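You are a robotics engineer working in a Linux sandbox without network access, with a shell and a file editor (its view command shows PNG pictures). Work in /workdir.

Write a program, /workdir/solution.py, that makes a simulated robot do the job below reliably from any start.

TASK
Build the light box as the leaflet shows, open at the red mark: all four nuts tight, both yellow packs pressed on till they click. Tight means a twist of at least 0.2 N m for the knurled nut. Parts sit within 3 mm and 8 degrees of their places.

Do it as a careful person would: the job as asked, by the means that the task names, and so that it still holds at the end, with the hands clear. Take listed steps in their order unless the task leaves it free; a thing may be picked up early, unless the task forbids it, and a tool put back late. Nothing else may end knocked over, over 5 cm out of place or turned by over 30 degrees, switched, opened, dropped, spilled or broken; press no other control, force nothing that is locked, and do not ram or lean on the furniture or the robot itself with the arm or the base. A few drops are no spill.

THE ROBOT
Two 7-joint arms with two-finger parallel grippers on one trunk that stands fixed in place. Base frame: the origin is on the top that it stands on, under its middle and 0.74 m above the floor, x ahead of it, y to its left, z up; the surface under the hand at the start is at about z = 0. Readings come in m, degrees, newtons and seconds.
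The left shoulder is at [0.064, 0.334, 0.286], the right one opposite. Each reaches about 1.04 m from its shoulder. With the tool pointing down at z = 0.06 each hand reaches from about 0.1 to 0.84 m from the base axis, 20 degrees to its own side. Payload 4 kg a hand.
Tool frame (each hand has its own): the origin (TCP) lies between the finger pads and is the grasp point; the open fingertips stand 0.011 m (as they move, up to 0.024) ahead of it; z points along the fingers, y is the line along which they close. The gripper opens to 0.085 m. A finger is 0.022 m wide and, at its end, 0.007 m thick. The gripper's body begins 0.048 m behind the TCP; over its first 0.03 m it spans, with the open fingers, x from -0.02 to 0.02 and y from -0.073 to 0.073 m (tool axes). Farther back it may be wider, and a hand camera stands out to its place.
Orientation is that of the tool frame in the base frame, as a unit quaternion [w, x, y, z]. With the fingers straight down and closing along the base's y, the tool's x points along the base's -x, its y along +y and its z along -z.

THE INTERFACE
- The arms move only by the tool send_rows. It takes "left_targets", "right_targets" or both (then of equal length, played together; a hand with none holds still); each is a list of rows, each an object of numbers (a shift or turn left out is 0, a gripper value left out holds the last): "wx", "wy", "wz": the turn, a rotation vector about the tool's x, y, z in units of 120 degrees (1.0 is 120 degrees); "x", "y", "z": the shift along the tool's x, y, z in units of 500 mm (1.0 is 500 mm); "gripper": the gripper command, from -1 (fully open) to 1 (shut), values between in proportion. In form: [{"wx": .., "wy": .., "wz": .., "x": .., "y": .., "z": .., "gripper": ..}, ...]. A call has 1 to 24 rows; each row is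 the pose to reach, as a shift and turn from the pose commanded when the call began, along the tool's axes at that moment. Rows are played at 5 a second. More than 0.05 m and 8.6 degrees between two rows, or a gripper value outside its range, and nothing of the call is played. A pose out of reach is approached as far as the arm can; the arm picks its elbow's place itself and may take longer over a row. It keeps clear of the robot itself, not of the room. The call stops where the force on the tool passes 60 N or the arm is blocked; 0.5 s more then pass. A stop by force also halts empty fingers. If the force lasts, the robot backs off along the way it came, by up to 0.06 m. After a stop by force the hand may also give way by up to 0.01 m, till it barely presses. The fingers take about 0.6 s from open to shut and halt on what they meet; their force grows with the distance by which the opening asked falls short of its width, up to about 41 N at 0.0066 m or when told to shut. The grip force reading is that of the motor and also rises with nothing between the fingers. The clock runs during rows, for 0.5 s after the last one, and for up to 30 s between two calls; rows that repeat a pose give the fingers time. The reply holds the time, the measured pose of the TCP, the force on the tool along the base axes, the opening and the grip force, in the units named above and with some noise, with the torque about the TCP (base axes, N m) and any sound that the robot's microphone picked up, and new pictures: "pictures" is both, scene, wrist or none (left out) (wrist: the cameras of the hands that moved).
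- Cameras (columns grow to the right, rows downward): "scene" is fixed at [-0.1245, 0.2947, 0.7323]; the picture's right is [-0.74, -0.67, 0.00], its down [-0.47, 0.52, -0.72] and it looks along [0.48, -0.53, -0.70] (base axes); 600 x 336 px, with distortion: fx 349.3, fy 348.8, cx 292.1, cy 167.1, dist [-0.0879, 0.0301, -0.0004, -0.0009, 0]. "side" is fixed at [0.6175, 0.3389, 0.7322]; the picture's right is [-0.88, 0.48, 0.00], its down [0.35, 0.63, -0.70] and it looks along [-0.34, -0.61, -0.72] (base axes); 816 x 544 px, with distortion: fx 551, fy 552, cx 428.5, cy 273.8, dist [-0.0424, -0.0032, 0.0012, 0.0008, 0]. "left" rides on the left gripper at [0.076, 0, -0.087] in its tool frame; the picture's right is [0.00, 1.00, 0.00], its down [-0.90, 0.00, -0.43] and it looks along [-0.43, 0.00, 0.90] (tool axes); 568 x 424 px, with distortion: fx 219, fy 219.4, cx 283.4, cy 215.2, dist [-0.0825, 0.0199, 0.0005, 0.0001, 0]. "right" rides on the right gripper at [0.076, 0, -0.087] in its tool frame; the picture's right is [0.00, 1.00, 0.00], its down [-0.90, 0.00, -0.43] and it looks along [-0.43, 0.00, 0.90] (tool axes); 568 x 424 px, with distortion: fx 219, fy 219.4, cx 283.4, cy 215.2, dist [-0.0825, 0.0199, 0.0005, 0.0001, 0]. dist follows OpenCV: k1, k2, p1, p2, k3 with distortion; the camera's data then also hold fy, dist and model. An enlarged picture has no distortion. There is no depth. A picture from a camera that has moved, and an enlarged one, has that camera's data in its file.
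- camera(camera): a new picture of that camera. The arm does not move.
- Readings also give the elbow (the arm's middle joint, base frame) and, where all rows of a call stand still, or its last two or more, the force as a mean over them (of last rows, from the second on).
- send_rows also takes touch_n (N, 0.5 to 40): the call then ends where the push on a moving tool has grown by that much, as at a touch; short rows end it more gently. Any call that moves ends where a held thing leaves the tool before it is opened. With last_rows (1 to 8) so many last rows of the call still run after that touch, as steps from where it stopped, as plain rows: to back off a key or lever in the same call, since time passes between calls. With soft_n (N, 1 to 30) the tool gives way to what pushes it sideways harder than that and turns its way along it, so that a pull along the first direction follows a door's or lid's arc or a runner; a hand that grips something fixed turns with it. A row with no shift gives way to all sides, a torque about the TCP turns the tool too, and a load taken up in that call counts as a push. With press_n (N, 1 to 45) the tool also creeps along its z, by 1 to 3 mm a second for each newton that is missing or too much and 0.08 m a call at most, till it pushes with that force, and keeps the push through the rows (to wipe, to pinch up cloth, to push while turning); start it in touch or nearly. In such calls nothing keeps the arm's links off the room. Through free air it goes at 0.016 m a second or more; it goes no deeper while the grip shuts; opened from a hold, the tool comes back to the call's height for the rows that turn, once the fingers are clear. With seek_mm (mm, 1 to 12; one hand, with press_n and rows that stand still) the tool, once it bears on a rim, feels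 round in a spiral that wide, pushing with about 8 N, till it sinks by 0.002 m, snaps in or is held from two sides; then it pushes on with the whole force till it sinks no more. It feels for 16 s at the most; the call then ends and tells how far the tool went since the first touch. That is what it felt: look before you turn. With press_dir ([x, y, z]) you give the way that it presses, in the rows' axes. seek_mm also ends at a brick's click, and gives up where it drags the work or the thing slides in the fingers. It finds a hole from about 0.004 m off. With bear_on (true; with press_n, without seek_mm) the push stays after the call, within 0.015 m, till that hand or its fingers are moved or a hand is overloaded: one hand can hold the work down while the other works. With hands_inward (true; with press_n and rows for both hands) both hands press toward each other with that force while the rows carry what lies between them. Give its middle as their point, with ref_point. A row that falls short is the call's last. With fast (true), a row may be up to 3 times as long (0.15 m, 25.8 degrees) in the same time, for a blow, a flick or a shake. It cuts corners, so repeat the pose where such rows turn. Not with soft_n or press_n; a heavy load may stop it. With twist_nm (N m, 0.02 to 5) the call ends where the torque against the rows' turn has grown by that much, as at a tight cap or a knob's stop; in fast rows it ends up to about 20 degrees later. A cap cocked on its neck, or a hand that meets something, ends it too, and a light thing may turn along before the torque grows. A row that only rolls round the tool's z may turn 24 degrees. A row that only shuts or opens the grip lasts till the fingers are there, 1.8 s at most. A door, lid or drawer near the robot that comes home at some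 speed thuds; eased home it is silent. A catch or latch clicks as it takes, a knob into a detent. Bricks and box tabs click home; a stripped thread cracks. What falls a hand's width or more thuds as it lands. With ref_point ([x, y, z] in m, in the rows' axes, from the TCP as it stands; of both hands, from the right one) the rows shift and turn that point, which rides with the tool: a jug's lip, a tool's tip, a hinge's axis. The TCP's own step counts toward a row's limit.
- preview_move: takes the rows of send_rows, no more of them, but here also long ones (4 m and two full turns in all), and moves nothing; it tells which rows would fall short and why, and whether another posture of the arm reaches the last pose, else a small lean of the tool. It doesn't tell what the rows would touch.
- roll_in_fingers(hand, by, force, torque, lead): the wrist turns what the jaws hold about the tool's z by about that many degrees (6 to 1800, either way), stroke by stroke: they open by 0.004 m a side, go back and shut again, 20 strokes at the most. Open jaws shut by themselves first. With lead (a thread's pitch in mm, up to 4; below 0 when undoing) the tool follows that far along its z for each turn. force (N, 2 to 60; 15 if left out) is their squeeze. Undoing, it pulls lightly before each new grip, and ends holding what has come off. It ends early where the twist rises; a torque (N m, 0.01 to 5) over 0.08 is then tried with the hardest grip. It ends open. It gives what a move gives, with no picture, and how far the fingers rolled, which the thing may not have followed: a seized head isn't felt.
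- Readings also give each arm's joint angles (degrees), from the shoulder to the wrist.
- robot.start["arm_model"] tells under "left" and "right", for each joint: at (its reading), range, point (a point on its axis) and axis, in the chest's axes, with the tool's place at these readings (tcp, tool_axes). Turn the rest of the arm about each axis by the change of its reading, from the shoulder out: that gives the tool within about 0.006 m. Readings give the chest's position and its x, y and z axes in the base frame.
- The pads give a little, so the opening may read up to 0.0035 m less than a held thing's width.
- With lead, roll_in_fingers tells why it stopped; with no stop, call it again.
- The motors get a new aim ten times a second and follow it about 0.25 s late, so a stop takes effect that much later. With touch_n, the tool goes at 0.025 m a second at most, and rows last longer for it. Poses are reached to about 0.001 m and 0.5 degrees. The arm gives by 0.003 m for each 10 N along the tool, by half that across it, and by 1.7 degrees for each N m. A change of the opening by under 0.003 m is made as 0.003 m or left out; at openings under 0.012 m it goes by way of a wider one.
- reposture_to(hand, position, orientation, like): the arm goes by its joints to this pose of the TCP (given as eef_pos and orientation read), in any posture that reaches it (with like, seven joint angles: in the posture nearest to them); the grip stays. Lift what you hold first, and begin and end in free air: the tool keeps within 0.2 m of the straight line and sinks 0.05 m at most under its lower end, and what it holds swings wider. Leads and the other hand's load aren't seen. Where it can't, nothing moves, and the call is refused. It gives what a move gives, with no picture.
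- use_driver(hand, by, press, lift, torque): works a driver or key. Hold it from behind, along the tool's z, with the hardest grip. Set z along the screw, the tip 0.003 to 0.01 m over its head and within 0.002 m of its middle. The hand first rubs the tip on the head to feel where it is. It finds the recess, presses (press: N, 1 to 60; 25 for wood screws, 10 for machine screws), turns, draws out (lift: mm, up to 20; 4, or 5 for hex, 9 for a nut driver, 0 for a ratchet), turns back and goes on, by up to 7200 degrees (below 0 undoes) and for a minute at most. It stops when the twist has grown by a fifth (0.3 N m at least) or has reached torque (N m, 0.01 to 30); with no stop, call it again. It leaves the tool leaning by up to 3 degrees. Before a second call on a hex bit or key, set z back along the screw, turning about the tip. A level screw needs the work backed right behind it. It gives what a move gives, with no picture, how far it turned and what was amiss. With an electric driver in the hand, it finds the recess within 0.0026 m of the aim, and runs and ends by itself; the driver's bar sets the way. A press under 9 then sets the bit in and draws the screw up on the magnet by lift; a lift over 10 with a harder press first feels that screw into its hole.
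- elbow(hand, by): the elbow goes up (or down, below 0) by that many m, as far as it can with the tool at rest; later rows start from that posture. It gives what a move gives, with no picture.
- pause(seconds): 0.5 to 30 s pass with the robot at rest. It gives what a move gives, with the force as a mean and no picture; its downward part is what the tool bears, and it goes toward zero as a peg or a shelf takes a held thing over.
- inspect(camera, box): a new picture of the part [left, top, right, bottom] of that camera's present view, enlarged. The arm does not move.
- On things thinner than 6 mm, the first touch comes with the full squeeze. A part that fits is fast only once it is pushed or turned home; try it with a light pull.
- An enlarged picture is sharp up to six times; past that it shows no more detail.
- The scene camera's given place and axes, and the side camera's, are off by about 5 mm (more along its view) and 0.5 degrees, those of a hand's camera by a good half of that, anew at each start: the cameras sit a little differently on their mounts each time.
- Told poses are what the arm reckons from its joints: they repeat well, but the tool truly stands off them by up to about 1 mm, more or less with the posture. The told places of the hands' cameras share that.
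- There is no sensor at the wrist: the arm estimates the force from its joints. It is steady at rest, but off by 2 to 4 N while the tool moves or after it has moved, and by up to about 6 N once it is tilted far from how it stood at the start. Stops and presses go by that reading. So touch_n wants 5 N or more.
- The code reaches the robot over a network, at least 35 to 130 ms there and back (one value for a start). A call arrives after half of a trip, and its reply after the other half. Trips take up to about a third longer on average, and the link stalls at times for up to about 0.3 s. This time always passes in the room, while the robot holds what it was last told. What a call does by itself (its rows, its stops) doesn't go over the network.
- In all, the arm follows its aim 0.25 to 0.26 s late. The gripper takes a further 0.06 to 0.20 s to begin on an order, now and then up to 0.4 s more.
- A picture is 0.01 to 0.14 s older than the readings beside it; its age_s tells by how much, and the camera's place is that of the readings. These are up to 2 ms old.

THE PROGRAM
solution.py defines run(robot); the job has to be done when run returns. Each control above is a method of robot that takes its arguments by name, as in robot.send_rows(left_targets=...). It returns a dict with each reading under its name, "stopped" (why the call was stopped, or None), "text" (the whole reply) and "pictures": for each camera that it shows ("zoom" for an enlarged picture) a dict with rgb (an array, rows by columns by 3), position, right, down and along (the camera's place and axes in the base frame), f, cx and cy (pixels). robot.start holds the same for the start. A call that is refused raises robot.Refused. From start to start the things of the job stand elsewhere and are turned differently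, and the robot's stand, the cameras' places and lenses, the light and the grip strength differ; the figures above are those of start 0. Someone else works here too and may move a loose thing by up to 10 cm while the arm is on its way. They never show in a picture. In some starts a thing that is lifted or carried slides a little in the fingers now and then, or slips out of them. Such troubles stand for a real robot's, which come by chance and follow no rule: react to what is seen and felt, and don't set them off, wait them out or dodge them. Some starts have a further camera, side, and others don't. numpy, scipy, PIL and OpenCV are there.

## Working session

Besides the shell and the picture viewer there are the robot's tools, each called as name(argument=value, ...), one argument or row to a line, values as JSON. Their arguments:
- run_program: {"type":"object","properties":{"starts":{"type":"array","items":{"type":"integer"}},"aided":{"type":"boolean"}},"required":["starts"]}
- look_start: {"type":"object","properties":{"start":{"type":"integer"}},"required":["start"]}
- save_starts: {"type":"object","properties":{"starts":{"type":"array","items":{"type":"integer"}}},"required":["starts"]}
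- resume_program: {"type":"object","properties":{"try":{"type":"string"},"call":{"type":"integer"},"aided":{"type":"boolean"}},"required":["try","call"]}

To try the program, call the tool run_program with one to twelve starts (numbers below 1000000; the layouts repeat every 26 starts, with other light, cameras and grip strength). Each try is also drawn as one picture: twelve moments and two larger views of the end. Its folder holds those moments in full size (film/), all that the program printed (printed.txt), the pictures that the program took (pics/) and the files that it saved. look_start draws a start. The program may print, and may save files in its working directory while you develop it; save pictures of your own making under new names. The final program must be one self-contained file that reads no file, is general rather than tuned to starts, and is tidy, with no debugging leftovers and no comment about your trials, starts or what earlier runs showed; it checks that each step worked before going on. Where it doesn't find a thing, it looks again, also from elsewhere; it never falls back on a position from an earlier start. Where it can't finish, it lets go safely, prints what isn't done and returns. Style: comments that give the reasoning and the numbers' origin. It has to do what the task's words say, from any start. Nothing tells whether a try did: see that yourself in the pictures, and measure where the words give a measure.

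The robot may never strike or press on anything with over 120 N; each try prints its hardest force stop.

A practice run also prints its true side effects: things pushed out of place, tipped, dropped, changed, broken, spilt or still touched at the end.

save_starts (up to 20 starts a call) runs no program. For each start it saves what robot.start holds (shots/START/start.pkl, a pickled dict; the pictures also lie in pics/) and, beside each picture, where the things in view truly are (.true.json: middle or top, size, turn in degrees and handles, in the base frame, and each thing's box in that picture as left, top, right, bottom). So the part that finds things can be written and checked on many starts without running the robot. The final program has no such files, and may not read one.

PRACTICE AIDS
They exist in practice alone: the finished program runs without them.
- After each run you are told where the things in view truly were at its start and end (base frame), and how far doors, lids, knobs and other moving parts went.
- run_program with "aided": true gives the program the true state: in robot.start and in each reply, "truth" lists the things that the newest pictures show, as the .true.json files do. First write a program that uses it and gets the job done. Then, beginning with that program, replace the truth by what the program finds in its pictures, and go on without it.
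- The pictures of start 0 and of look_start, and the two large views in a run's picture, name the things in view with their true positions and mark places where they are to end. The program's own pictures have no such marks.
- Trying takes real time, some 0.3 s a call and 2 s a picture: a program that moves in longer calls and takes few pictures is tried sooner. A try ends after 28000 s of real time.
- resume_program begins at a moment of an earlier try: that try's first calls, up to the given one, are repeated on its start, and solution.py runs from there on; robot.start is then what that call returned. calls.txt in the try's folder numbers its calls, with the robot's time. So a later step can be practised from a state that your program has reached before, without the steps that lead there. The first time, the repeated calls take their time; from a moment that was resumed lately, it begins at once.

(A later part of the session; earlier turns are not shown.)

```bash
cd /workdir; cat src/60_plan.py; cat src/25_parts.py
```

```text
# ---------------------------------------------------------------- planning

CRUISE = 0.195  # hand and load cross the table above this: 35 mm over the finished box


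def raised(T, load=()):
    """T moved up until fingertips and load (points in the tool frame) are at cruising height."""
    lowest = apply(T, [(-0.011, 0, 0.024), (0.011, 0, 0.024), *load])[:, 2].min()
    return shifted(T, UP * max(CRUISE - lowest, 0))


def reachable(*poses):
    """Within the joints' ranges (elbow 2 to 145, wrist 117 and 175 degrees), with a margin.  The wrist
    mustn't flip over between the poses: rows would run it into its stop and then swing the elbow out."""
    angles = [posture(T) for T in poses]
    return np.ptp(angles, axis=0).max() < 90 and all(
        22 < q[3] < 143 and abs(q[5]) < 113 and abs(q[6]) < 170 and (abs(q[4]) < 60 or abs(q[5]) > 25) for q in angles)


class Grip:
    """The hand in a part's frame: as it comes, and once the jaws are shut.  The two differ by the
    skew and the roll, through which the closing jaws turn a part on the table or right one that leans."""

    def __init__(self, kind, lean=0, offset=0, turn=0, roll=0, skew=0):
        self.span = kind.length if turn % 180 else kind.width
        a, r, s = np.radians(np.abs([lean, roll, skew]))
        # The hand leans about a point 8 mm behind the fingertips, which goes
        # up so that the corners of the 22 mm wide fingers come no lower.
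        pads = hand_pose(UP * (kind.height - kind.bite + (8 * np.cos(a) + 11 * np.sin(a)) * MM), 0, lean)
        hand, middle = pads @ frame([0, 0, 8 * MM - tips_ahead(self.span)]), frame(UP * kind.height / 2)
        skewed, self.shut = (rot("z", turn) @ flat(offset * MM, 0, 0, angle) @ hand for angle in (skew, 0))
        self.coming = middle @ rot("x", roll) @ inv(middle) @ skewed
        self.opening = (self.span / np.cos(s) + (22 * MM / np.cos(a) + kind.bite * np.tan(a)) * np.tan(s)
                        + kind.height * np.sin(r) + 2 * kind.spare)
        self.load = apply(inv(self.shut), kind.corners)
        balls = hand_balls(self.opening)
        self.fits = self.opening <= OPEN and (kind.body.distance(apply(self.coming, balls[:, :3])) > balls[:, 3] + MM).all()


class Room:
    """What the arm must not run into."""

    def __init__(self):
        # The robot's own parts: the right arm's column with the 8 mm that the hand
        # stays off it, the left arm, and in three steps the mast, which leans back.
        self.fixed = [Solid(circle(width, x, y, n=12), 0, top) for width, x, y, top in (
            (0.121, *SHOULDER[:2], 0.34), (0.15, SHOULDER[0], -SHOULDER[1], 0.8),
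            (0.15, 0.03, 0, 0.12), (0.11, -0.02, 0, 0.4), (0.11, -0.06, 0, 0.8))]
        self.wall, self.clutter, self.base, self.least_gap = -np.inf, None, None, 2 * MM
        # bumps are the hand's poses at which a grip has failed.
        self.loose, self.built, self.bumps = [], [], []

    def bodies(self, but=None):
        """Shape and pose of each known part; built parts are kept in the base's frame."""
        found = [(t.kind.shape, t.pose) for t in self.loose if t is not but]
        found += [(t.kind.shape, self.base @ t.pose) for t in self.built if t is not but]
        return found + ([] if self.base is None else [(BASE.shape, self.base)])

    def box(self):
        """The base with what is built on it, as one coarse shape."""
        shape = plate_shape()
        for t in self.built:
            outline, z = t.kind.outline @ t.pose[:2, :2].T + t.pose[:2, 3], t.pose[2, 3]
            shape.block(outline, z, z + t.kind.height, 8 * MM)
        return shape

    def clearance(self, poses, opening, load=(), but=None):
        """The least gaps that hand, elbow and load leave at these hand poses: to what
        is known for sure, and to the clutter, which may be smaller than it seems."""
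        balls = np.vstack([hand_balls(opening)] + [(*p, 0) for p in load])
        P = np.vstack([np.vstack([apply(T, balls[:, :3]), links(posture(T))[0][:3, 3]]) for T in poses])
        radius = np.tile(np.r_[balls[:, 3], ELBOW], len(poses))
        # Only fingers and load may come close to the table.
        gap = np.minimum(P[:, 2] + 0.02 * (radius < 5 * MM), P[:, 1] - self.wall)
        for solid in self.fixed:
            gap = np.minimum(gap, solid.distance(P))
        low = P[:, 2] - radius < CRUISE
        for shape, T in self.bodies(but):
            Q = apply(inv(T), P[low])
            for solid in shape.solids:
                gap[low] = np.minimum(gap[low], solid.distance(Q))
        near = P[:, 2] < 0.45
        return (gap - radius).min(), (self.clutter.distance(P[near]) - radius[near]).min() if self.clutter else 1

    def handiest(self, poses, hand, opening, thing, load, swung=False):
        """Of these poses of a thing, the one where the hand (given in its
        frame) can best come straight down.  Returns a cost and that pose."""
        best = np.inf, None
        for S in poses:
            low = S @ hand
            high, q = raised(low, load), np.abs(posture(low))
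            # Prefer the fingers upright, the wrist near the middle of its range, and the arm not swung round behind its column.
            slant = np.degrees(np.arccos(np.clip(-low[2, 2], -1, 1)))
            cost = slant / 16 + q[6] / 100 + max(q[0] - 80, 0) / 10
            cost += 7 * sum(np.abs(low - T).max() < 0.3 and apart(low, T) < 0.015 for T in self.bumps)
            if cost < best[0] and slant < 58 and reachable(low, high):
                way = [above(low, z) for z in np.arange(0, high[2, 3] - low[2, 3] + 0.02, 0.02)]
                gap, doubtful = self.clearance(way, opening, load if swung else (), but=thing)
                cost += max(np.interp(gap / MM, (-3, 2, 8, 15), (24, 6, 2, 0)),
                            np.interp(doubtful / MM, (-30, 0, 8, 15), (24, 8, 2, 0)))
                if cost < best[0] and gap > self.least_gap and doubtful > -30 * MM and reachable(*way[:-1]):
                    best = cost, S
        return best

    def plan(self, thing, goals, stance, anyhow=False):
        """A grip that suits the thing and one of the goals, where it is to stand in this stance: its cost and (grip,
        pose to take it at, pose to put it at).  The hand leans only as far as reach, obstacles or tipping ask for."""
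        best, kind = (np.inf, None), thing.kind
        tip = frame() if stance is kind else kind.tip
        sources = [thing.gripped @ rot("z", turn) for turn in range(0, 360, kind.symmetry)]
        goals = [T @ rot("z", turn) for T in goals for turn in range(0, 360, stance.symmetry)]
        # Just to be moved, a part may be held by its very end, and a long one turned or righted by the closing jaws.
        end = 6 if kind.round else kind.length / MM / 2 - 4
        grips = list(kind.grips) + [(end * k, 0) for k in (0.7, -0.7, 1, -1)] * (anyhow and stance is kind)
        slants = []
        if anyhow and kind.length > 2 * max(kind.width, kind.height):
            slants += [(0, skew) for skew in (15, -15, 30, -30, 45, -45) if thing.pose[2, 3] < 5 * MM]
            slants += [(roll, 0) for roll in (thing.roll, -thing.roll) if abs(roll) > 4]
        choices = [(rank * 0.7 + abs(roll + skew) / 8, lean, offset, turn, roll, skew) for lean in range(-54, 49, 6)
                   for rank, (offset, turn) in enumerate(grips) for roll, skew in [(0, 0)] + slants * (turn % 180 == 0)]
        for cost, *choice in sorted(choices, key=lambda choice: choice[0] + abs(choice[1]) / 8):
            if cost + abs(choice[0]) / 16 >= best[0]:
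                continue
            grip = Grip(kind, *choice)
            if grip.fits and (tip @ grip.shut)[2, 2] < -0.5:
                taking, source = self.handiest(sources, grip.coming, grip.opening, thing, grip.load, choice[-1] != 0)
                if cost + taking < best[0]:
                    putting, target = self.handiest(goals, tip @ grip.shut, grip.opening, thing, grip.load)
                    if cost + taking + putting < best[0]:
                        best = cost + taking + putting, (grip, source, target)
        return best

    def free_spots(self, thing, stance, count=10):
        """Poses on bare table from which an upright hand can take a thing again, at count
        places that lie some way apart; those at a handy distance from the shoulder come first."""
        grip, bodies = Grip(stance), self.bodies(thing)
        line = np.outer(np.linspace(-0.5, 0.5, 9), [max(stance.length - stance.width, 0), 0, 0]) + UP * 0.013
        places, spots, room = TABLE[60:270:5, ::5].reshape(-1, 3), [], stance.width / 2 + 0.022
        places = places[(self.clutter.bare_table(places) > room) & (places[:, 1] > self.wall + 0.09)]
        rank = np.abs(np.linalg.norm(places[:, :2] - SHOULDER[:2], axis=1) - 0.33)

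        def free(T):
            P = apply(T, line)
            return (P[:, 1].min() > self.wall + 0.09 and self.clutter.bare_table(P).min() > room
                    and all(solid.distance(apply(inv(S), P)).min() > room for shape, S in bodies for solid in shape.solids)
                    and self.handiest([T, T @ rot("z", 180)], grip.coming, grip.opening, thing, grip.load)[0] < 5)

        for p in places[np.argsort(rank + 0.2 * np.linalg.norm(places - thing.middle, axis=1))]:
            if count and all(np.linalg.norm(p - T[:3, 3]) > 0.05 for T in spots):
                # A long part fits only at a few angles.
                turns = range(0, stance.symmetry, 15 if stance.length > 0.15 else 45)
                turned = list(filter(free, (flat(*p, azimuth(p) + turn) for turn in turns)))
                spots, count = spots + turned, count - bool(turned)
        return spots

    def way_is_clear(self, A, B, opening, load):
        a, b = posture(A), posture(B)
        poses = [links(a + (b - a) * t)[1] for t in np.linspace(0, 1, 19)]
        ends = np.minimum(np.array(self.clearance([A, B], opening, load)) - MM, [12 * MM, 0])
        return all(self.clearance(poses, opening, load) >= ends)

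    def route(self, A, B, opening, load):
        """The fewest stops that bring the hand from A to B.  Detours lead over the middle of the work place,
        where the wrist has room to turn, or past the wall with the upper arm upright or leaning back."""
        a, b = posture(A), posture(B)
        if self.way_is_clear(A, B, opening, load):
            return [B]
        stops = [raised(links([heading, upper, 0, fore - upper, 0, 180 - fore, turn])[1], load)
                 for heading in (20, a[0], b[0]) for upper, fore in ((8, 115), (0, 120), (-15, 118)) for turn in (a[6], b[6])]
        stops = [T for T in stops if reachable(T) and min(self.clearance([T], opening, load)) > 12 * MM]
        ways = [[A]]
        for way in ways:
            for T in [T for T in stops if self.way_is_clear(way[-1], T, opening, load)]:
                if self.way_is_clear(T, B, opening, load):
                    return way[1:] + [T, B]
                stops = [S for S in stops if S is not T]
                ways.append(way + [T])
        raise Trouble("the arm found no free way")


# Sizes were measured in enlarged pictures, heights also by touch.  Edges are a little
# rounded, so that a block's outline looks half a millimetre smaller than the block.
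ROUNDED = 0.5 * MM
PLATE, RECESS_FLOOR, ROD_TOP = 14 * MM, 8 * MM, 156 * MM
POST_TOP, RAIL_TOP, BAR_TOP = 124 * MM, 132 * MM, 144 * MM
RODS = rectangle(180 * MM, 130 * MM)


def box_shape(length, width, height, step):
    return Shape().block(rectangle(length - ROUNDED, width - ROUNDED), 0, height, step)


def round_shape(diameter, z0, z1, chamfer=0.0):
    side, low, high = circle(diameter, n=48), z0 + chamfer, z1 - chamfer
    shape = Shape().solid(side, z0, high).sides(side, low, high, 2 * MM)
    return shape.rim(circle(diameter - 2 * chamfer, n=48), z1, 5 * MM).rim(side, low, 5 * MM, up=-1)


def pack_shape(size=np.array([50, 22, 20]) * MM, r=2.5 * MM):
    """The pack's edges are so round that only its silhouette is sharp."""
    shape, half = Shape().solid(rectangle(*size[:2] - r), r / 2, size[2] - r / 2), size / 2 - r
    for along, u, v in (np.roll(np.eye(3), k, 0) for k in range(3)):
        facets = circle(2) @ [u, v]
        for f, g in zip(facets, np.roll(facets, -1, 0)):
            out = unit(f + g)
            middle = UP * size[2] / 2 + np.sign(out) * half + out * r
            shape.edge(middle - along * half, middle + along * half, f, g, along @ half / 8)
    return shape


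def plate_shape():
    shape = box_shape(0.21, 0.16, PLATE, 6 * MM)
    for x, y in RODS:
        shape.solid(rectangle(8 * MM, 8 * MM, x, y), 0, ROD_TOP)
    return shape


def rods_shape(places):
    """The rods' threaded ends: 6 mm thick, chamfered to 4 mm."""
    shape = Shape()
    for x, y in places:
        thread = circle(6 * MM, x, y)
        shape.solid(thread, 0, ROD_TOP - 1.5 * MM).sides(thread, POST_TOP, ROD_TOP - 1.5 * MM, MM)
        shape.rim(circle(4 * MM, x, y), ROD_TOP, MM)
    return shape


def post_shape():
    half, groove, core, height = 12 * MM, 2.25 * MM, 7.6 * MM, 110 * MM
    side = np.array([(-half, -half), (-groove, -half), (-groove, -core), (groove, -core), (groove, -half)])
    section = np.vstack([side @ rot("z", -a)[:2, :2] for a in (0, 90, 180, 270)])
    shape = Shape().solid(rectangle(2 * half, 2 * half), 0, height)
    shape.rim(section, height, 1.5 * MM).rim(rectangle(8.7 * MM, 8.7 * MM), height, 1.5 * MM, out=-1)
    shape.rim(section, 0, 1.5 * MM, up=-1)
    faces = shape.solids[0].normals[:4]
    for i in range(4):
        for k, other in ((0, faces[i - 1]), (1, faces[i]), (4, faces[i])):
            shape.edge([*section[5 * i + k], 0], [*section[5 * i + k], height], faces[i], other, 6 * MM)
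    return shape


def panel_shape(length, height=108 * MM):
    """Seen edge on, a panel shows its length only by its short edges, so these get more points."""
    shape = box_shape(length, 3.3 * MM, height, 3 * MM)
    for x in (-1, 1):
        for z, up in ((0, -UP), (height, UP)):
            end = x * (length - ROUNDED) / 2
            shape.edge([end, -MM, z], [end, MM, z], up, [x, 0, 0], 0.25 * MM)
    return shape


def strip_shape(length, height):
    shape = box_shape(length, 24 * MM, height, 3 * MM)
    for x in (-1, 1):
        shape.rim(circle(8 * MM, x * (length / 2 - 12 * MM), n=16), height, MM, out=-1)
    return shape


def bar_shape():
    shape = strip_shape(204 * MM, 12 * MM)
    for x in (-1, 1):
        shape.rim(rectangle(8 * MM, 8 * MM, x * 12 * MM), 12 * MM, MM, out=0)
    return shape


def nut_shape():
    """The knurled ring with the hole through it and the hub below it."""
    hole, hub = circle(8 * MM, n=16), circle(16 * MM, n=48)
    shape = round_shape(26 * MM, 4 * MM, 16 * MM).rim(hole, 16 * MM, MM, out=-1)
    return shape.solid(hub, 0, 4 * MM).rim(hub, 0, MM, up=-1).rim(hole, 0, MM, up=-1, out=-1)


# Colours as mean and spread of log red/green, log green/blue and log green, each less that of
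# the wooden table, which takes out the camera's cast and gain.  Measured over many pictures.
COLOURS = {"wood": ((0.02, 0.03, -0.15), (0.06, 0.06, 0.6)),
           "mark": ((0.64, -0.22, -0.55), (0.25, 0.12, 0.5)),
           "base": ((-0.29, -0.19, 0.2), (0.05, 0.05, 0.5)),
           "puck": ((-0.11, -0.15, 0.05), (0.04, 0.05, 0.45)),
           "post": ((-0.16, -0.29, -0.1), (0.06, 0.06, 0.6)),
           "backdrop": ((-0.33, -0.46, -0.85), (0.08, 0.08, 0.5)),
           "diffuser": ((-0.15, -0.27, -0.25), (0.07, 0.1, 0.6)),
           "rail": ((0.55, 0.15, -0.45), (0.18, 0.25, 0.6)),
           "light bar": ((-0.16, -0.29, -0.85), (0.06, 0.07, 0.5)),
           "nut": ((0.02, 0.46, -0.15), (0.14, 0.19, 0.7)),
           "pack": ((0.05, 0.95, -0.2), (0.15, 0.35, 0.7))}


class Kind:
    """A kind of part in one stance.  It looks the same after a turn by symmetry (a fine step stands for
    round) and is laid out at the heights in feet: on its holder or on the table.  The jaws open by spare
    a side and take it bite below its top, at one of the grips (offset toward the camera, turn)."""

    def __init__(self, name, shape, size, symmetry, feet=(0,), bite=0, spare=0, grips=((0, 0),)):
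        self.name, self.colour, self.shape, self.symmetry, self.grips = name, name, shape, symmetry, grips
        self.length, self.width, self.height = self.size = np.array(size) * MM
        self.feet, self.bite, self.spare = np.array(feet) * MM, bite * MM, spare * MM
        self.round = symmetry < 90
        self.outline = circle(self.width) if self.round else rectangle(self.length, self.width)
        self.body = Solid(self.outline, 0, self.height)
        self.corners = Solid(rectangle(self.length, self.width), 0, self.height).corners
        # Points just inside the part: from any side they show its colour.
        self.skin = np.c_[np.vstack([self.outline * 0.6, self.outline * 0.4]),
                          [self.height - min(self.height / 8, 0.012)] * 2 * len(self.outline)]
        self.stances, self.before, self.tip, self.axis = [self], self, frame(), UP * self.round

    def tipped(self, turn, back, symmetry=180, colour=None, seen=True):
        """Adds the stance in which the part has fallen over from this one, toward x (turn 0) or y (turn 90).
        tip turns it back by so many degrees, from where it topples onto its broad side by itself."""
        def fall(angle):
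            return rot("z", turn) @ rot("y", angle) @ rot("z", -turn)

        size = np.abs(fall(90)[:3, :3] @ self.size) / MM
        T = frame(UP * size[2] * MM / 2) @ fall(90) @ frame(-UP * self.height / 2)
        # At 45 degrees the fingers' corners reach 13.5 mm from the grip, and must clear the table both times.
        # A finger that ends up under a toppling part needs 9.5 mm of it to stick out.
        offset = max(16 - self.height / MM / 2, self.height / MM / 2 - 30) * (back == 90)
        bite = min(size[2] - (2.5 if back == 90 else 9.5), size[2] / 2 + 11, 40)
        grips = [(offset, turn), (-offset, turn + 180), (0, turn + 90), (0, turn + 270)]
        if size[0] > 100 and size[1] < 30:
            grips += [(x * size[0], t) for x in ((0, 0.4, -0.4) if offset else (0.25, -0.25)) for t in (0, 180)]
        kind = Kind(self.name, self.shape.moved(T), size, symmetry, (0,), bite, 4, grips)
        edge = frame(self.size * [1, 1, 0] / 2)
        kind.stances, kind.before, kind.tip = self.stances, self, edge @ fall(90 - back) @ inv(edge) @ inv(T)
        kind.axis, kind.colour = apply(fall(90), self.axis), colour or self.name
        self.stances += [kind] * seen
        return kind


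BASE = Kind("base", plate_shape(), (210, 160, 14), 180)
PUCK = Kind("puck", round_shape(0.05, 0, 0.024, MM), (50, 50, 24), 15, bite=15, spare=7)
POST = Kind("post", post_shape(), (24, 24, 110), 90, (10, 0), bite=32, spare=7)
BACKDROP = Kind("backdrop", panel_shape(0.164), (164, 3, 108), 180, (5,), bite=40, spare=10,
                grips=[(offset, 0) for offset in (20, 0, 40, -20)])
DIFFUSER = Kind("diffuser", panel_shape(0.114), (114, 3, 108), 180, (5,), bite=40, spare=10,
                grips=[(offset, 0) for offset in (0, 15, -15)])
RAIL = Kind("rail", strip_shape(0.154, 0.008), (154, 24, 8), 180, (12, 0), bite=7.5, spare=5,
            grips=[(offset, 0) for offset in (0, -20, 20, -36, 36)])
BAR = Kind("light bar", bar_shape(), (204, 24, 12), 180, (12, 0), bite=10, spare=5,
           grips=[(offset, 0) for offset in (0, -20, 20, -42, 42)])
NUT = Kind("nut", nut_shape(), (26, 26, 16), 15, bite=13, spare=6)
PACK = Kind("pack", pack_shape(), (50, 22, 20), 180, bite=14, spare=6, grips=[(0, 0), (0, 90)])
PANELS = BACKDROP, DIFFUSER
# How the parts lie after a fall.  Only the nut and the bar, with its cream strip, show which way up they are.
PUCK.tipped(0, 45)
POST.tipped(0, 90)
BACKDROP.tipped(90, 90)
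DIFFUSER.tipped(90, 90)
RAIL.tipped(90, 45)
BAR.tipped(90, 45, 360)
BAR.tipped(0, 90, 360).tipped(0, 90, colour="puck")
NUT.tipped(0, 56, 360).tipped(0, 90, 15)
PACK.tipped(0, 45)
# From afar a pack looks the same on any of its long faces, so these two stances aren't looked for.
ON_SIDE = PACK.tipped(90, 65, 360, seen=False)
UPSIDE_DOWN = ON_SIDE.tipped(90, 65, seen=False)
RECESS = Shape().rim(circle(51.5 * MM, n=48), PLATE, 5 * MM, out=-1)
SLOT = Shape().solid(rectangle(0.18, 0.04), -0.005, 0.022)


class Thing:
    def __init__(self, kind, pose, quality=1.0):
        self.kind, self.pose, self.quality = kind, pose, quality

    @property
    def middle(self):
        return apply(self.pose, UP * self.kind.height / 2)

    @property
    def roll(self):
        return np.degrees(np.arctan2(self.pose[2, 1], self.pose[2, 2]))

    @property
    def gripped(self):
        """Its pose in the jaws, which right a panel that leans in its slot by up to 4 degrees."""
        return self.pose @ rot("x", -np.clip(self.roll, -4, 4) * (self.kind in PANELS))
```

```bash
cd /workdir; cat src/70_job.py
```

```text
# ---------------------------------------------------------------- looking and handling

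def finger_shape(opening):
    """The fingers and their links, as far as they hide things from the hand camera."""
    shape, h, t = Shape(), opening / 2, tips_ahead(opening)
    for s in (-1, 1):
        shape.solid(rectangle(0.022, 0.006, 0, s * (h + 0.0048)), t - 0.04, t)
        shape.solid(rectangle(0.03, 0.03, 0, s * (h + 0.018)), -0.06, t - 0.03)
    return shape.solid(rectangle(0.04, 0.14), -0.09, -0.06)


def likeliest(shift, noise):
    """How a part has moved in the jaws, from a measured shift.  One picture hardly tells a
    shift along its view from none, so weigh it against what is usual: a firm hold, or a slide."""
    cases = []
    for chance, spread in ((0.85, (0.7, 0.7, 0.4, 0.3, 0.4, 0.4)), (0.15, (2, 0.7, 8, 0.3, 3, 0.4))):
        prior = np.diag((np.repeat([MM, DEG], 3) * spread) ** 2)
        weighed = np.linalg.solve(prior + noise, shift)
        cases.append((2 * np.log(chance) - shift @ weighed - np.linalg.slogdet(prior + noise)[1], prior @ weighed))
    return max(cases, key=lambda case: case[0])[1]


# The left hand: out of the way, and looking at what the right one holds up over the middle of the table.
PARKED, WATCHING, SHOWING = hand_pose([0.3, 0.55, 0.36], 40), hand_pose([0.35, 0.42, 0.34], 90, 42), [0.35, -0.02, 0.3]


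# In enlarged views from three sides a part fits to over 0.6, or to about 0.5 in
# deep shadow or against a pattern.  Look-alikes such as empty holders stay under 0.45.
SEEN, LIKELY = 0.57, 0.45


class Worker:
    """Looks at things, takes them up and sets them down."""

    def __init__(self, robot):
        self.arm, self.room = Arm(robot), Room()
        self.wide = View(robot.start["pictures"]["right"])
        self.camera = inv(self.arm.pose) @ self.wide.told
        self.mount, self.calibrated, self.wood = np.eye(4), False, None
        # The held thing; the hand in its frame when it was taken, and as last measured.
        self.held = self.taken = self.grasp = None

    def foresee(self, hand):
        """The hand camera's view from this pose, without its picture."""
        view = self.wide
        view.told, view.mount, view.blockers = hand @ self.camera, self.mount, [(finger_shape(self.arm.opening), hand)]
        if self.arm.holding:
            view.blockers.append((self.held.kind.shape, hand @ inv(self.grasp)))
        return view

    def zoom(self, camera, wide, points, margin, pixel=0.0):
        """The part of a camera's wide view that shows these points, enlarged
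        6 times at most, and no more than till a pixel there is of this size."""
        uv = np.clip(wide.project(points), 0, wide.size)
        low, high = uv.min(0) - margin, uv.max(0) + margin
        least = pixel * wide.focal[0] / np.linalg.norm(points.mean(0) - wide.pose[:3, 3])
        half = np.clip(max(*(high - low) / wide.size, least), 1 / 6, 1) * wide.size / 2
        middle = np.clip((low + high) / 2, half, wide.size - half)
        return self.arm.picture(camera, np.rint(np.r_[middle - half, middle + half]).astype(int).tolist())

    def look(self, points=None, margin=8, pixel=0.0, at_held=False):
        """A view by the hand camera: all of it, or enlarged to these points."""
        wide = self.foresee(self.arm.pose)
        picture = self.arm.picture("right") if points is None else self.zoom("right", wide, points, margin, pixel)
        return View(picture, self.mount, wide.blockers[:1 if at_held else 2])

    def load(self):
        return apply(inv(self.grasp), self.held.kind.corners) if self.arm.holding else ()

    def rise(self):
        high = raised(self.arm.aim, self.load())
        if high[2, 3] > self.arm.aim[2, 3] + MM and self.arm.move(high, 0.015):
            raise Trouble("the hand was stopped on its way up")

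    def travel(self, T):
        """Up to cruising height and across to above T.  Long ways go by the joints,
        since rows that turn the hand swing the elbow out toward the wall."""
        self.rise()
        arm, load = self.arm, self.load()
        goal = raised(T, load)
        if (np.abs(untwist(inv(arm.aim) @ goal)) < np.repeat([0.07, 6 * DEG], 3)).all() and not arm.move(goal, 0.015):
            return
        for stop in self.room.route(arm.aim, goal, arm.opening, load):
            self.swing(stop)

    def swing(self, T, halvings=2):
        """The robot refuses some wide swings whole, but makes them in halves."""
        try:
            if self.arm.reposture(T):
                raise Trouble("the arm was stopped on its way")
        except Refused:
            if not halvings:
                raise
            for stop in links((posture(self.arm.aim) + posture(T)) / 2)[1], T:
                self.swing(stop, halvings - 1)

    def calibrate(self):
        """The camera's error on its mount stays with the hand and the plate stays on the table,
        so views of the plate with the wrist turned four ways give both."""
        guess, corners = self.room.base, BASE.corners[1::2]
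        views, seen = [], []
        for turn in (-135, -45, 45, 135):
            self.travel(hand_pose(guess[:3, 3], azimuth(guess[:3, 3]) + turn))
            view = self.look(apply(guess, corners), 14)
            rough = on_table(12 * MM, 3) + [(Z, 6 * MM)]
            found = fit([view], BASE.shape, guess, rough)
            found = refine([view], BASE.shape, found.pose, rough + [(ROLL, DEG), (PITCH, DEG)], ())
            if found.quality > 0.6:
                views.append(view)
                seen.append(view.project(apply(found.pose, corners)))
        if len(views) < 4:
            raise Trouble("the base can't be made out from all sides")

        def base(p):
            return guess @ twist(np.r_[p[6:8], 0, p[8:]])

        def misses(p):
            for view in views:
                view.mount = twist(p[:6])
            pixels = [view.project(apply(base(p), corners)) - uv for view, uv in zip(views, seen)]
            # Corners are good to 0.2 px; the mount is off by about 3 mm and a quarter degree.
            return np.r_[np.ravel(pixels) / 0.2, p[:3] / (3 * MM), p[3:6] / (0.25 * DEG)]

        p = least_squares(misses, np.zeros(11), x_scale=1e-3).x
        self.mount, self.calibrated, self.room.base = twist(p[:6]), True, upright(base(p))

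    def near_view(self, thing, reach):
        """Pixels finer than a third of a millimetre would only show where the shapes are a little off."""
        corners = [apply(thing.pose, thing.kind.corners) + (x, y, 0) for x, y in rectangle(2 * reach, 2 * reach)]
        return self.look(np.vstack(corners), 4, MM / 3)

    def measure(self, thing, views, reach, turn):
        """Renew the pose of a loose thing from close views of it."""
        kind = thing.kind
        others = self.room.bodies(thing) + [(SLOT, thing.pose)] * (kind in PANELS)
        fits = [fit(views, kind.shape, t.pose, standing(kind, reach, turn), others) for t in lengthwise(thing, reach)]
        found = max(fits, key=lambda f: f.quality + 0.5 * ends_there(views, kind, f.pose))
        if found.quality < 0.4:
            raise Trouble(f"the {kind.name} isn't where it was")
        thing.pose = found.pose

    def viewpoints(self, thing):
        """For each of six sides the four hand poses that best show a thing and its surroundings; the best sides first."""
        room, sides = self.room, []
        corners = np.vstack([apply(thing.pose, thing.kind.corners) + (x, y, 0) for x, y in rectangle(0.04, 0.04)])
        hiding = [(shape, T, 0) for shape, T in room.bodies() + [(Shape(room.fixed), frame())]]
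        eye = [*thing.middle[:2], max(0.31, thing.middle[2] + 0.25)]
        # Far from the shoulder, only a hand that leans back gets its camera there.
        hands = [hand_pose((0, 0, 0), azimuth(eye) + turn, lean)
                 for turn, lean in ((0, 0), (60, 0), (-60, 0), (120, 0), (-120, 0), (0, -25), (0, -45))]
        for side in np.c_[circle(2, n=6), np.zeros(6)][[0, 2, 4, 1, 3, 5]]:
            poses = [(out, raised(shifted(T, eye + side * out - apply(T, self.camera[:3, 3]))))
                     for out in (0.13, 0.09, 0.05, 0.2, 0, -0.05, 0.28) for T in hands]
            # Views from straight above are all alike, so together they wouldn't tell the height.
            poses = [(round(self.foresee(T).shows(corners, hiding).mean() * 5) - (out <= 0), T) for out, T in poses
                     if reachable(T) and min(room.clearance([T], self.arm.opening)) > 0.01]
            sides += [sorted(poses, key=lambda pose: -pose[0])[:4]] * bool(poses)
        return [[T for _, T in side] for side in sorted(sides, key=lambda side: -side[0][0])]

    def examine(self, guess):
        """What enlarged views from three sides make of a thing: its stance, its pose and how well that fits."""
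        views, others = [], self.room.bodies()
        for poses in self.viewpoints(guess)[:3]:
            for T in poses:
                with suppress(Trouble):
                    self.travel(T)
                    views.append(self.near_view(guess, 0.02))
                    break
        feet = np.unique(np.maximum(guess.pose[2, 3] + np.array([-0.01, 0, 0.01]), 0))
        # What only one view shows, at its rim, may be anything.
        found = views and [t for t in hunt(views, self.wood, guess.kind, feet, others, 1, [guess])
                           if np.mean([v.shows(t.middle[None]) for v in views]) > 0.5]
        if not found:
            return guess
        found = leaning(views, self.wood, agreed(views, self.wood, found[0], others), others)
        # Views tell height worst, and most things lie flat on the table, so that pose wins if it fits about as well.
        level = lying(views, self.wood, found, yaw_of(guess.pose), others)
        return level if level.quality > found.quality - 0.03 else found

    def reach_for(self, thing, grip):
        """Bring the open jaws round a thing, looking from high up and again from just above it."""
        arm, kind = self.arm, thing.kind

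        def hand(height=0.0):
            return above(thing.gripped @ grip.coming, height)

        self.rise()
        arm.grip(grip.opening)
        # From straight above a panel is a mere line; its ends show well only from the sides.
        views = []
        for aside in (0.055, -0.055) if kind in PANELS else (0,):
            self.travel(shifted(hand(kind.bite + 0.03), upright(thing.pose)[:3, 1] * aside))
            views.append(self.near_view(thing, 25 * MM if kind in PANELS else 8 * MM))
        self.measure(thing, views, 8 * MM, 5)
        near = hand(kind.bite + 0.03)
        if arm.move(shifted(near, UP * (arm.aim[2, 3] - near[2, 3])), 0.015) or arm.move(near, 0.02, touch_n=12):
            raise Trouble(f"the hand met something above the {kind.name}")
        self.measure(thing, [self.near_view(thing, 3 * MM)] + views * (kind in PANELS), 3 * MM, 1)
        if arm.move(hand(kind.bite + 0.005), 0.01, touch_n=8) or arm.move(hand(), 0.004, touch_n=8):
            # A finger may stop on what lies beside the part; 8 mm of it are enough to hold it.
            short = np.linalg.norm((arm.pose - hand())[:3, 3])
            if short > max(kind.bite - 8 * MM, 3 * MM):
                raise Trouble(f"the fingers met something at the {kind.name}")
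            arm.move(hand(short + 1.5 * MM * (short > 3 * MM)))

    def take(self, thing, grip):
        """A thing that can't be taken is looked for anew, and then tried in another grip."""
        arm, room, kind = self.arm, self.room, thing.kind
        try:
            self.reach_for(thing, grip)
            arm.grip(0)
            if not -min(4.5 * MM, grip.span / 2) < arm.opening - grip.span < 3 * MM:
                arm.grip(grip.opening)
                raise Trouble(f"the jaws didn't close on the {kind.name}")
        except Trouble:
            room.bumps.append(thing.gripped @ grip.coming)
            raise
        finally:
            room.loose.remove(thing)
        # The pads centre the part and lay its faces flat on themselves; along them it stays where it was.
        reached = grip.shut @ inv(thing.gripped @ grip.coming) @ arm.pose
        across = grip.shut[:3, 1] * ((reached - grip.shut)[:3, 3] @ grip.shut[:3, 1])
        self.grasp = self.taken = hand_pose(reached[:3, 3] - across, yaw_of(grip.shut), lean_of(reached))
        self.held, arm.holding, thing.pose = thing, grip.span, arm.pose @ inv(self.grasp)
        self.draw_out()

    def draw_out(self):
        """Draw the held part gently off its peg or out of its slot, and aside if it lies under a rail, which it would unhook."""
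        arm = self.arm
        arm.move(above(arm.aim, 0.03), 0.008)

        def gap(aside):
            way = [shifted(arm.aim, (*aside, z)) for z in np.arange(0, 0.12, 0.005)]
            return min(self.room.clearance(way, arm.opening, self.load())[0], 2 * MM)

        if gap((0, 0)) < 0:
            aside = max([(0, 0), *circle(0.03, n=12), *circle(0.06, n=12)], key=gap)
            arm.move(shifted(arm.aim, (*aside, 0)), 0.008, touch_n=8)

    def gauge(self):
        """Measure how the held part sits in the jaws."""
        kind, hand = self.held.kind, self.arm.pose
        pads = flat(*apply(self.taken, UP * 0.012), yaw_of(self.taken))
        guess, taken = hand @ inv(self.grasp), hand @ inv(self.taken)
        view = self.look(apply(guess, kind.corners), 16, at_held=True)
        free = about(pads, zip(np.eye(6), (2 * MM, MM, 4 * MM, DEG, 2 * DEG, DEG)))
        firm = fit([view], kind.shape, guess, about(pads, [(X, 2 * MM), (Y, MM)]))
        slid = fit([view], kind.shape, shifted(taken, -UP * kind.bite * 0.4),
                   about(pads, [(X, 4 * MM), (Y, MM), (Z, kind.bite * 0.6), (PITCH, 5 * DEG)]))
        firm, slid = (refine([view], kind.shape, f.pose, free, ()) for f in (firm, slid))
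        found = slid if slid.quality > firm.quality + 0.08 else firm
        if found.quality > 0.4:
            # Shading moves whole edges by some 0.15 mm, and a part shows about six of them.
            pixels = 0.15 * MM * view.focal[0] / np.linalg.norm(view.pose[:3, 3] - apply(taken, pads[:3, 3]))
            noise = np.linalg.inv(6 * found.hold / pixels ** 2 + np.diag(np.repeat([0.05, 1.0], 3) ** -2))
            shift = likeliest(untwist(inv(taken @ pads) @ found.pose @ pads), noise)
            self.grasp = inv(pads @ twist(shift) @ inv(pads)) @ self.taken

    def watch(self):
        """The held panel as the left hand's camera sees it; first roughly, since it may have pivoted far about the pads."""
        arm, kind = self.arm, self.held.kind
        freedom = about(frame(UP * kind.height / 2), [(X, 0.015), (Y, 0.008), (Z, 0.015), (PITCH, 8 * DEG)])
        wide = View(arm.picture("left"), blockers=self.foresee(arm.pose).blockers[:1])
        guesses = [arm.pose @ rot("y", pivot) @ inv(self.grasp) for pivot in range(-42, 43, 14)]
        rough = max((fit([wide], kind.shape, T, freedom) for T in guesses), key=lambda f: f.quality)
        picture = self.zoom("left", wide, apply(rough.pose, kind.corners), 14)
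        return fit([View(picture, blockers=wide.blockers)], kind.shape, rough.pose, freedom)

    def show(self):
        """Measure a held panel, which its own hand sees edge on, with the other hand's camera.  Shown
        both ways round, that camera's error cancels, except along the fingers; the own camera gives that."""
        arm, kind, shifts = self.arm, self.held.kind, []
        middle = inv(self.grasp) @ frame(UP * kind.height / 2)
        for yaw in (0, 180):
            self.travel(hand_pose(SHOWING, yaw))
            arm.reposture(WATCHING, "left")
            found = self.watch()
            if found.quality > 0.6:
                shifts.append(untwist(inv(arm.pose @ middle) @ found.pose @ self.grasp @ middle))
        arm.reposture(PARKED, "left")
        if len(shifts) == 2:
            held = middle @ twist(np.mean(shifts, 0) * [1, 0, 1, 0, 1, 0]) @ inv(middle) @ inv(self.grasp)
            view = self.look(apply(arm.pose @ held, kind.corners), 16, at_held=True)
            found = fit([view], kind.shape, arm.pose @ held, about(inv(held), [(Y, MM), (Z, 0.008)]))
            self.grasp = inv(found.pose) @ arm.pose
            # Leaning by more to make up for it, the hand would bring its camera down on a rod.
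            if abs(untwist(inv(self.taken) @ self.grasp)[4]) > 20 * DEG:
                raise Trouble(f"the {kind.name} has pivoted in the jaws")
            self.taken = self.grasp

    def release(self):
        self.arm.grip(self.arm.holding + 2 * self.held.kind.spare)
        self.arm.move(above(self.arm.aim, 0.03), 0.01)
        self.rise()

    def set_down(self, T, stance):
        """Put the held part on the table or its holder, in this stance; it is let go only
        once it stands.  The push also turns back a part that has pivoted in the jaws."""
        arm, kind = self.arm, self.held.kind
        hand = T @ (frame() if stance is kind else kind.tip) @ self.taken
        self.travel(hand)
        arm.move(above(hand, kind.bite + 0.01), 0.02, touch_n=12)
        arm.move(above(hand, -0.005), 0.002, touch_n=12 if kind in PANELS else 6)
        if arm.pose[2, 3] > hand[2, 3] + kind.bite:
            raise Trouble(f"something is in the way of setting the {kind.name} down")
        self.held.kind, self.held.pose = stance, T
        self.room.loose.append(self.held)
        self.release()

    def relay(self, thing, spots, stance, worth):
        """Move a part to one of these spots in whatever grip it allows, if that costs less than worth."""
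        cost, plan = self.room.plan(thing, spots, stance, anyhow=True)
        if cost < worth:
            grip, thing.pose, target = plan
            self.take(thing, grip)
            self.set_down(target, stance)
        return cost < worth

    def tip(self, thing):
        """Tip a part back by a quarter turn.  The hand leans far for that,
        so from a tight spot the part is first moved as it lies."""
        room, kind = self.room, thing.kind
        spots = room.free_spots(thing, kind.before)
        if self.relay(thing, spots, kind.before, 14):
            return True
        roomy = (T for T in room.free_spots(thing, kind) if room.plan(Thing(kind, T), spots, kind.before)[0] < 12)
        self.relay(thing, list(islice(roomy, 16)), kind, 30)
        return self.relay(thing, room.free_spots(thing, kind.before), kind.before, 45)

    def stand_up(self, thing):
        """Tip a fallen part back and see how it then lies, till it is upright.  None if the hand can't get at it."""
        for _ in range(5):
            if thing.kind.before is thing.kind:
                return thing
            if not self.tip(thing):
                break
            self.room.loose.remove(thing)
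            thing = self.examine(thing)
            if thing.quality < LIKELY:
                raise Trouble(f"the {thing.kind.name} isn't where it was set down")
            self.room.loose.append(thing)
        return None
```

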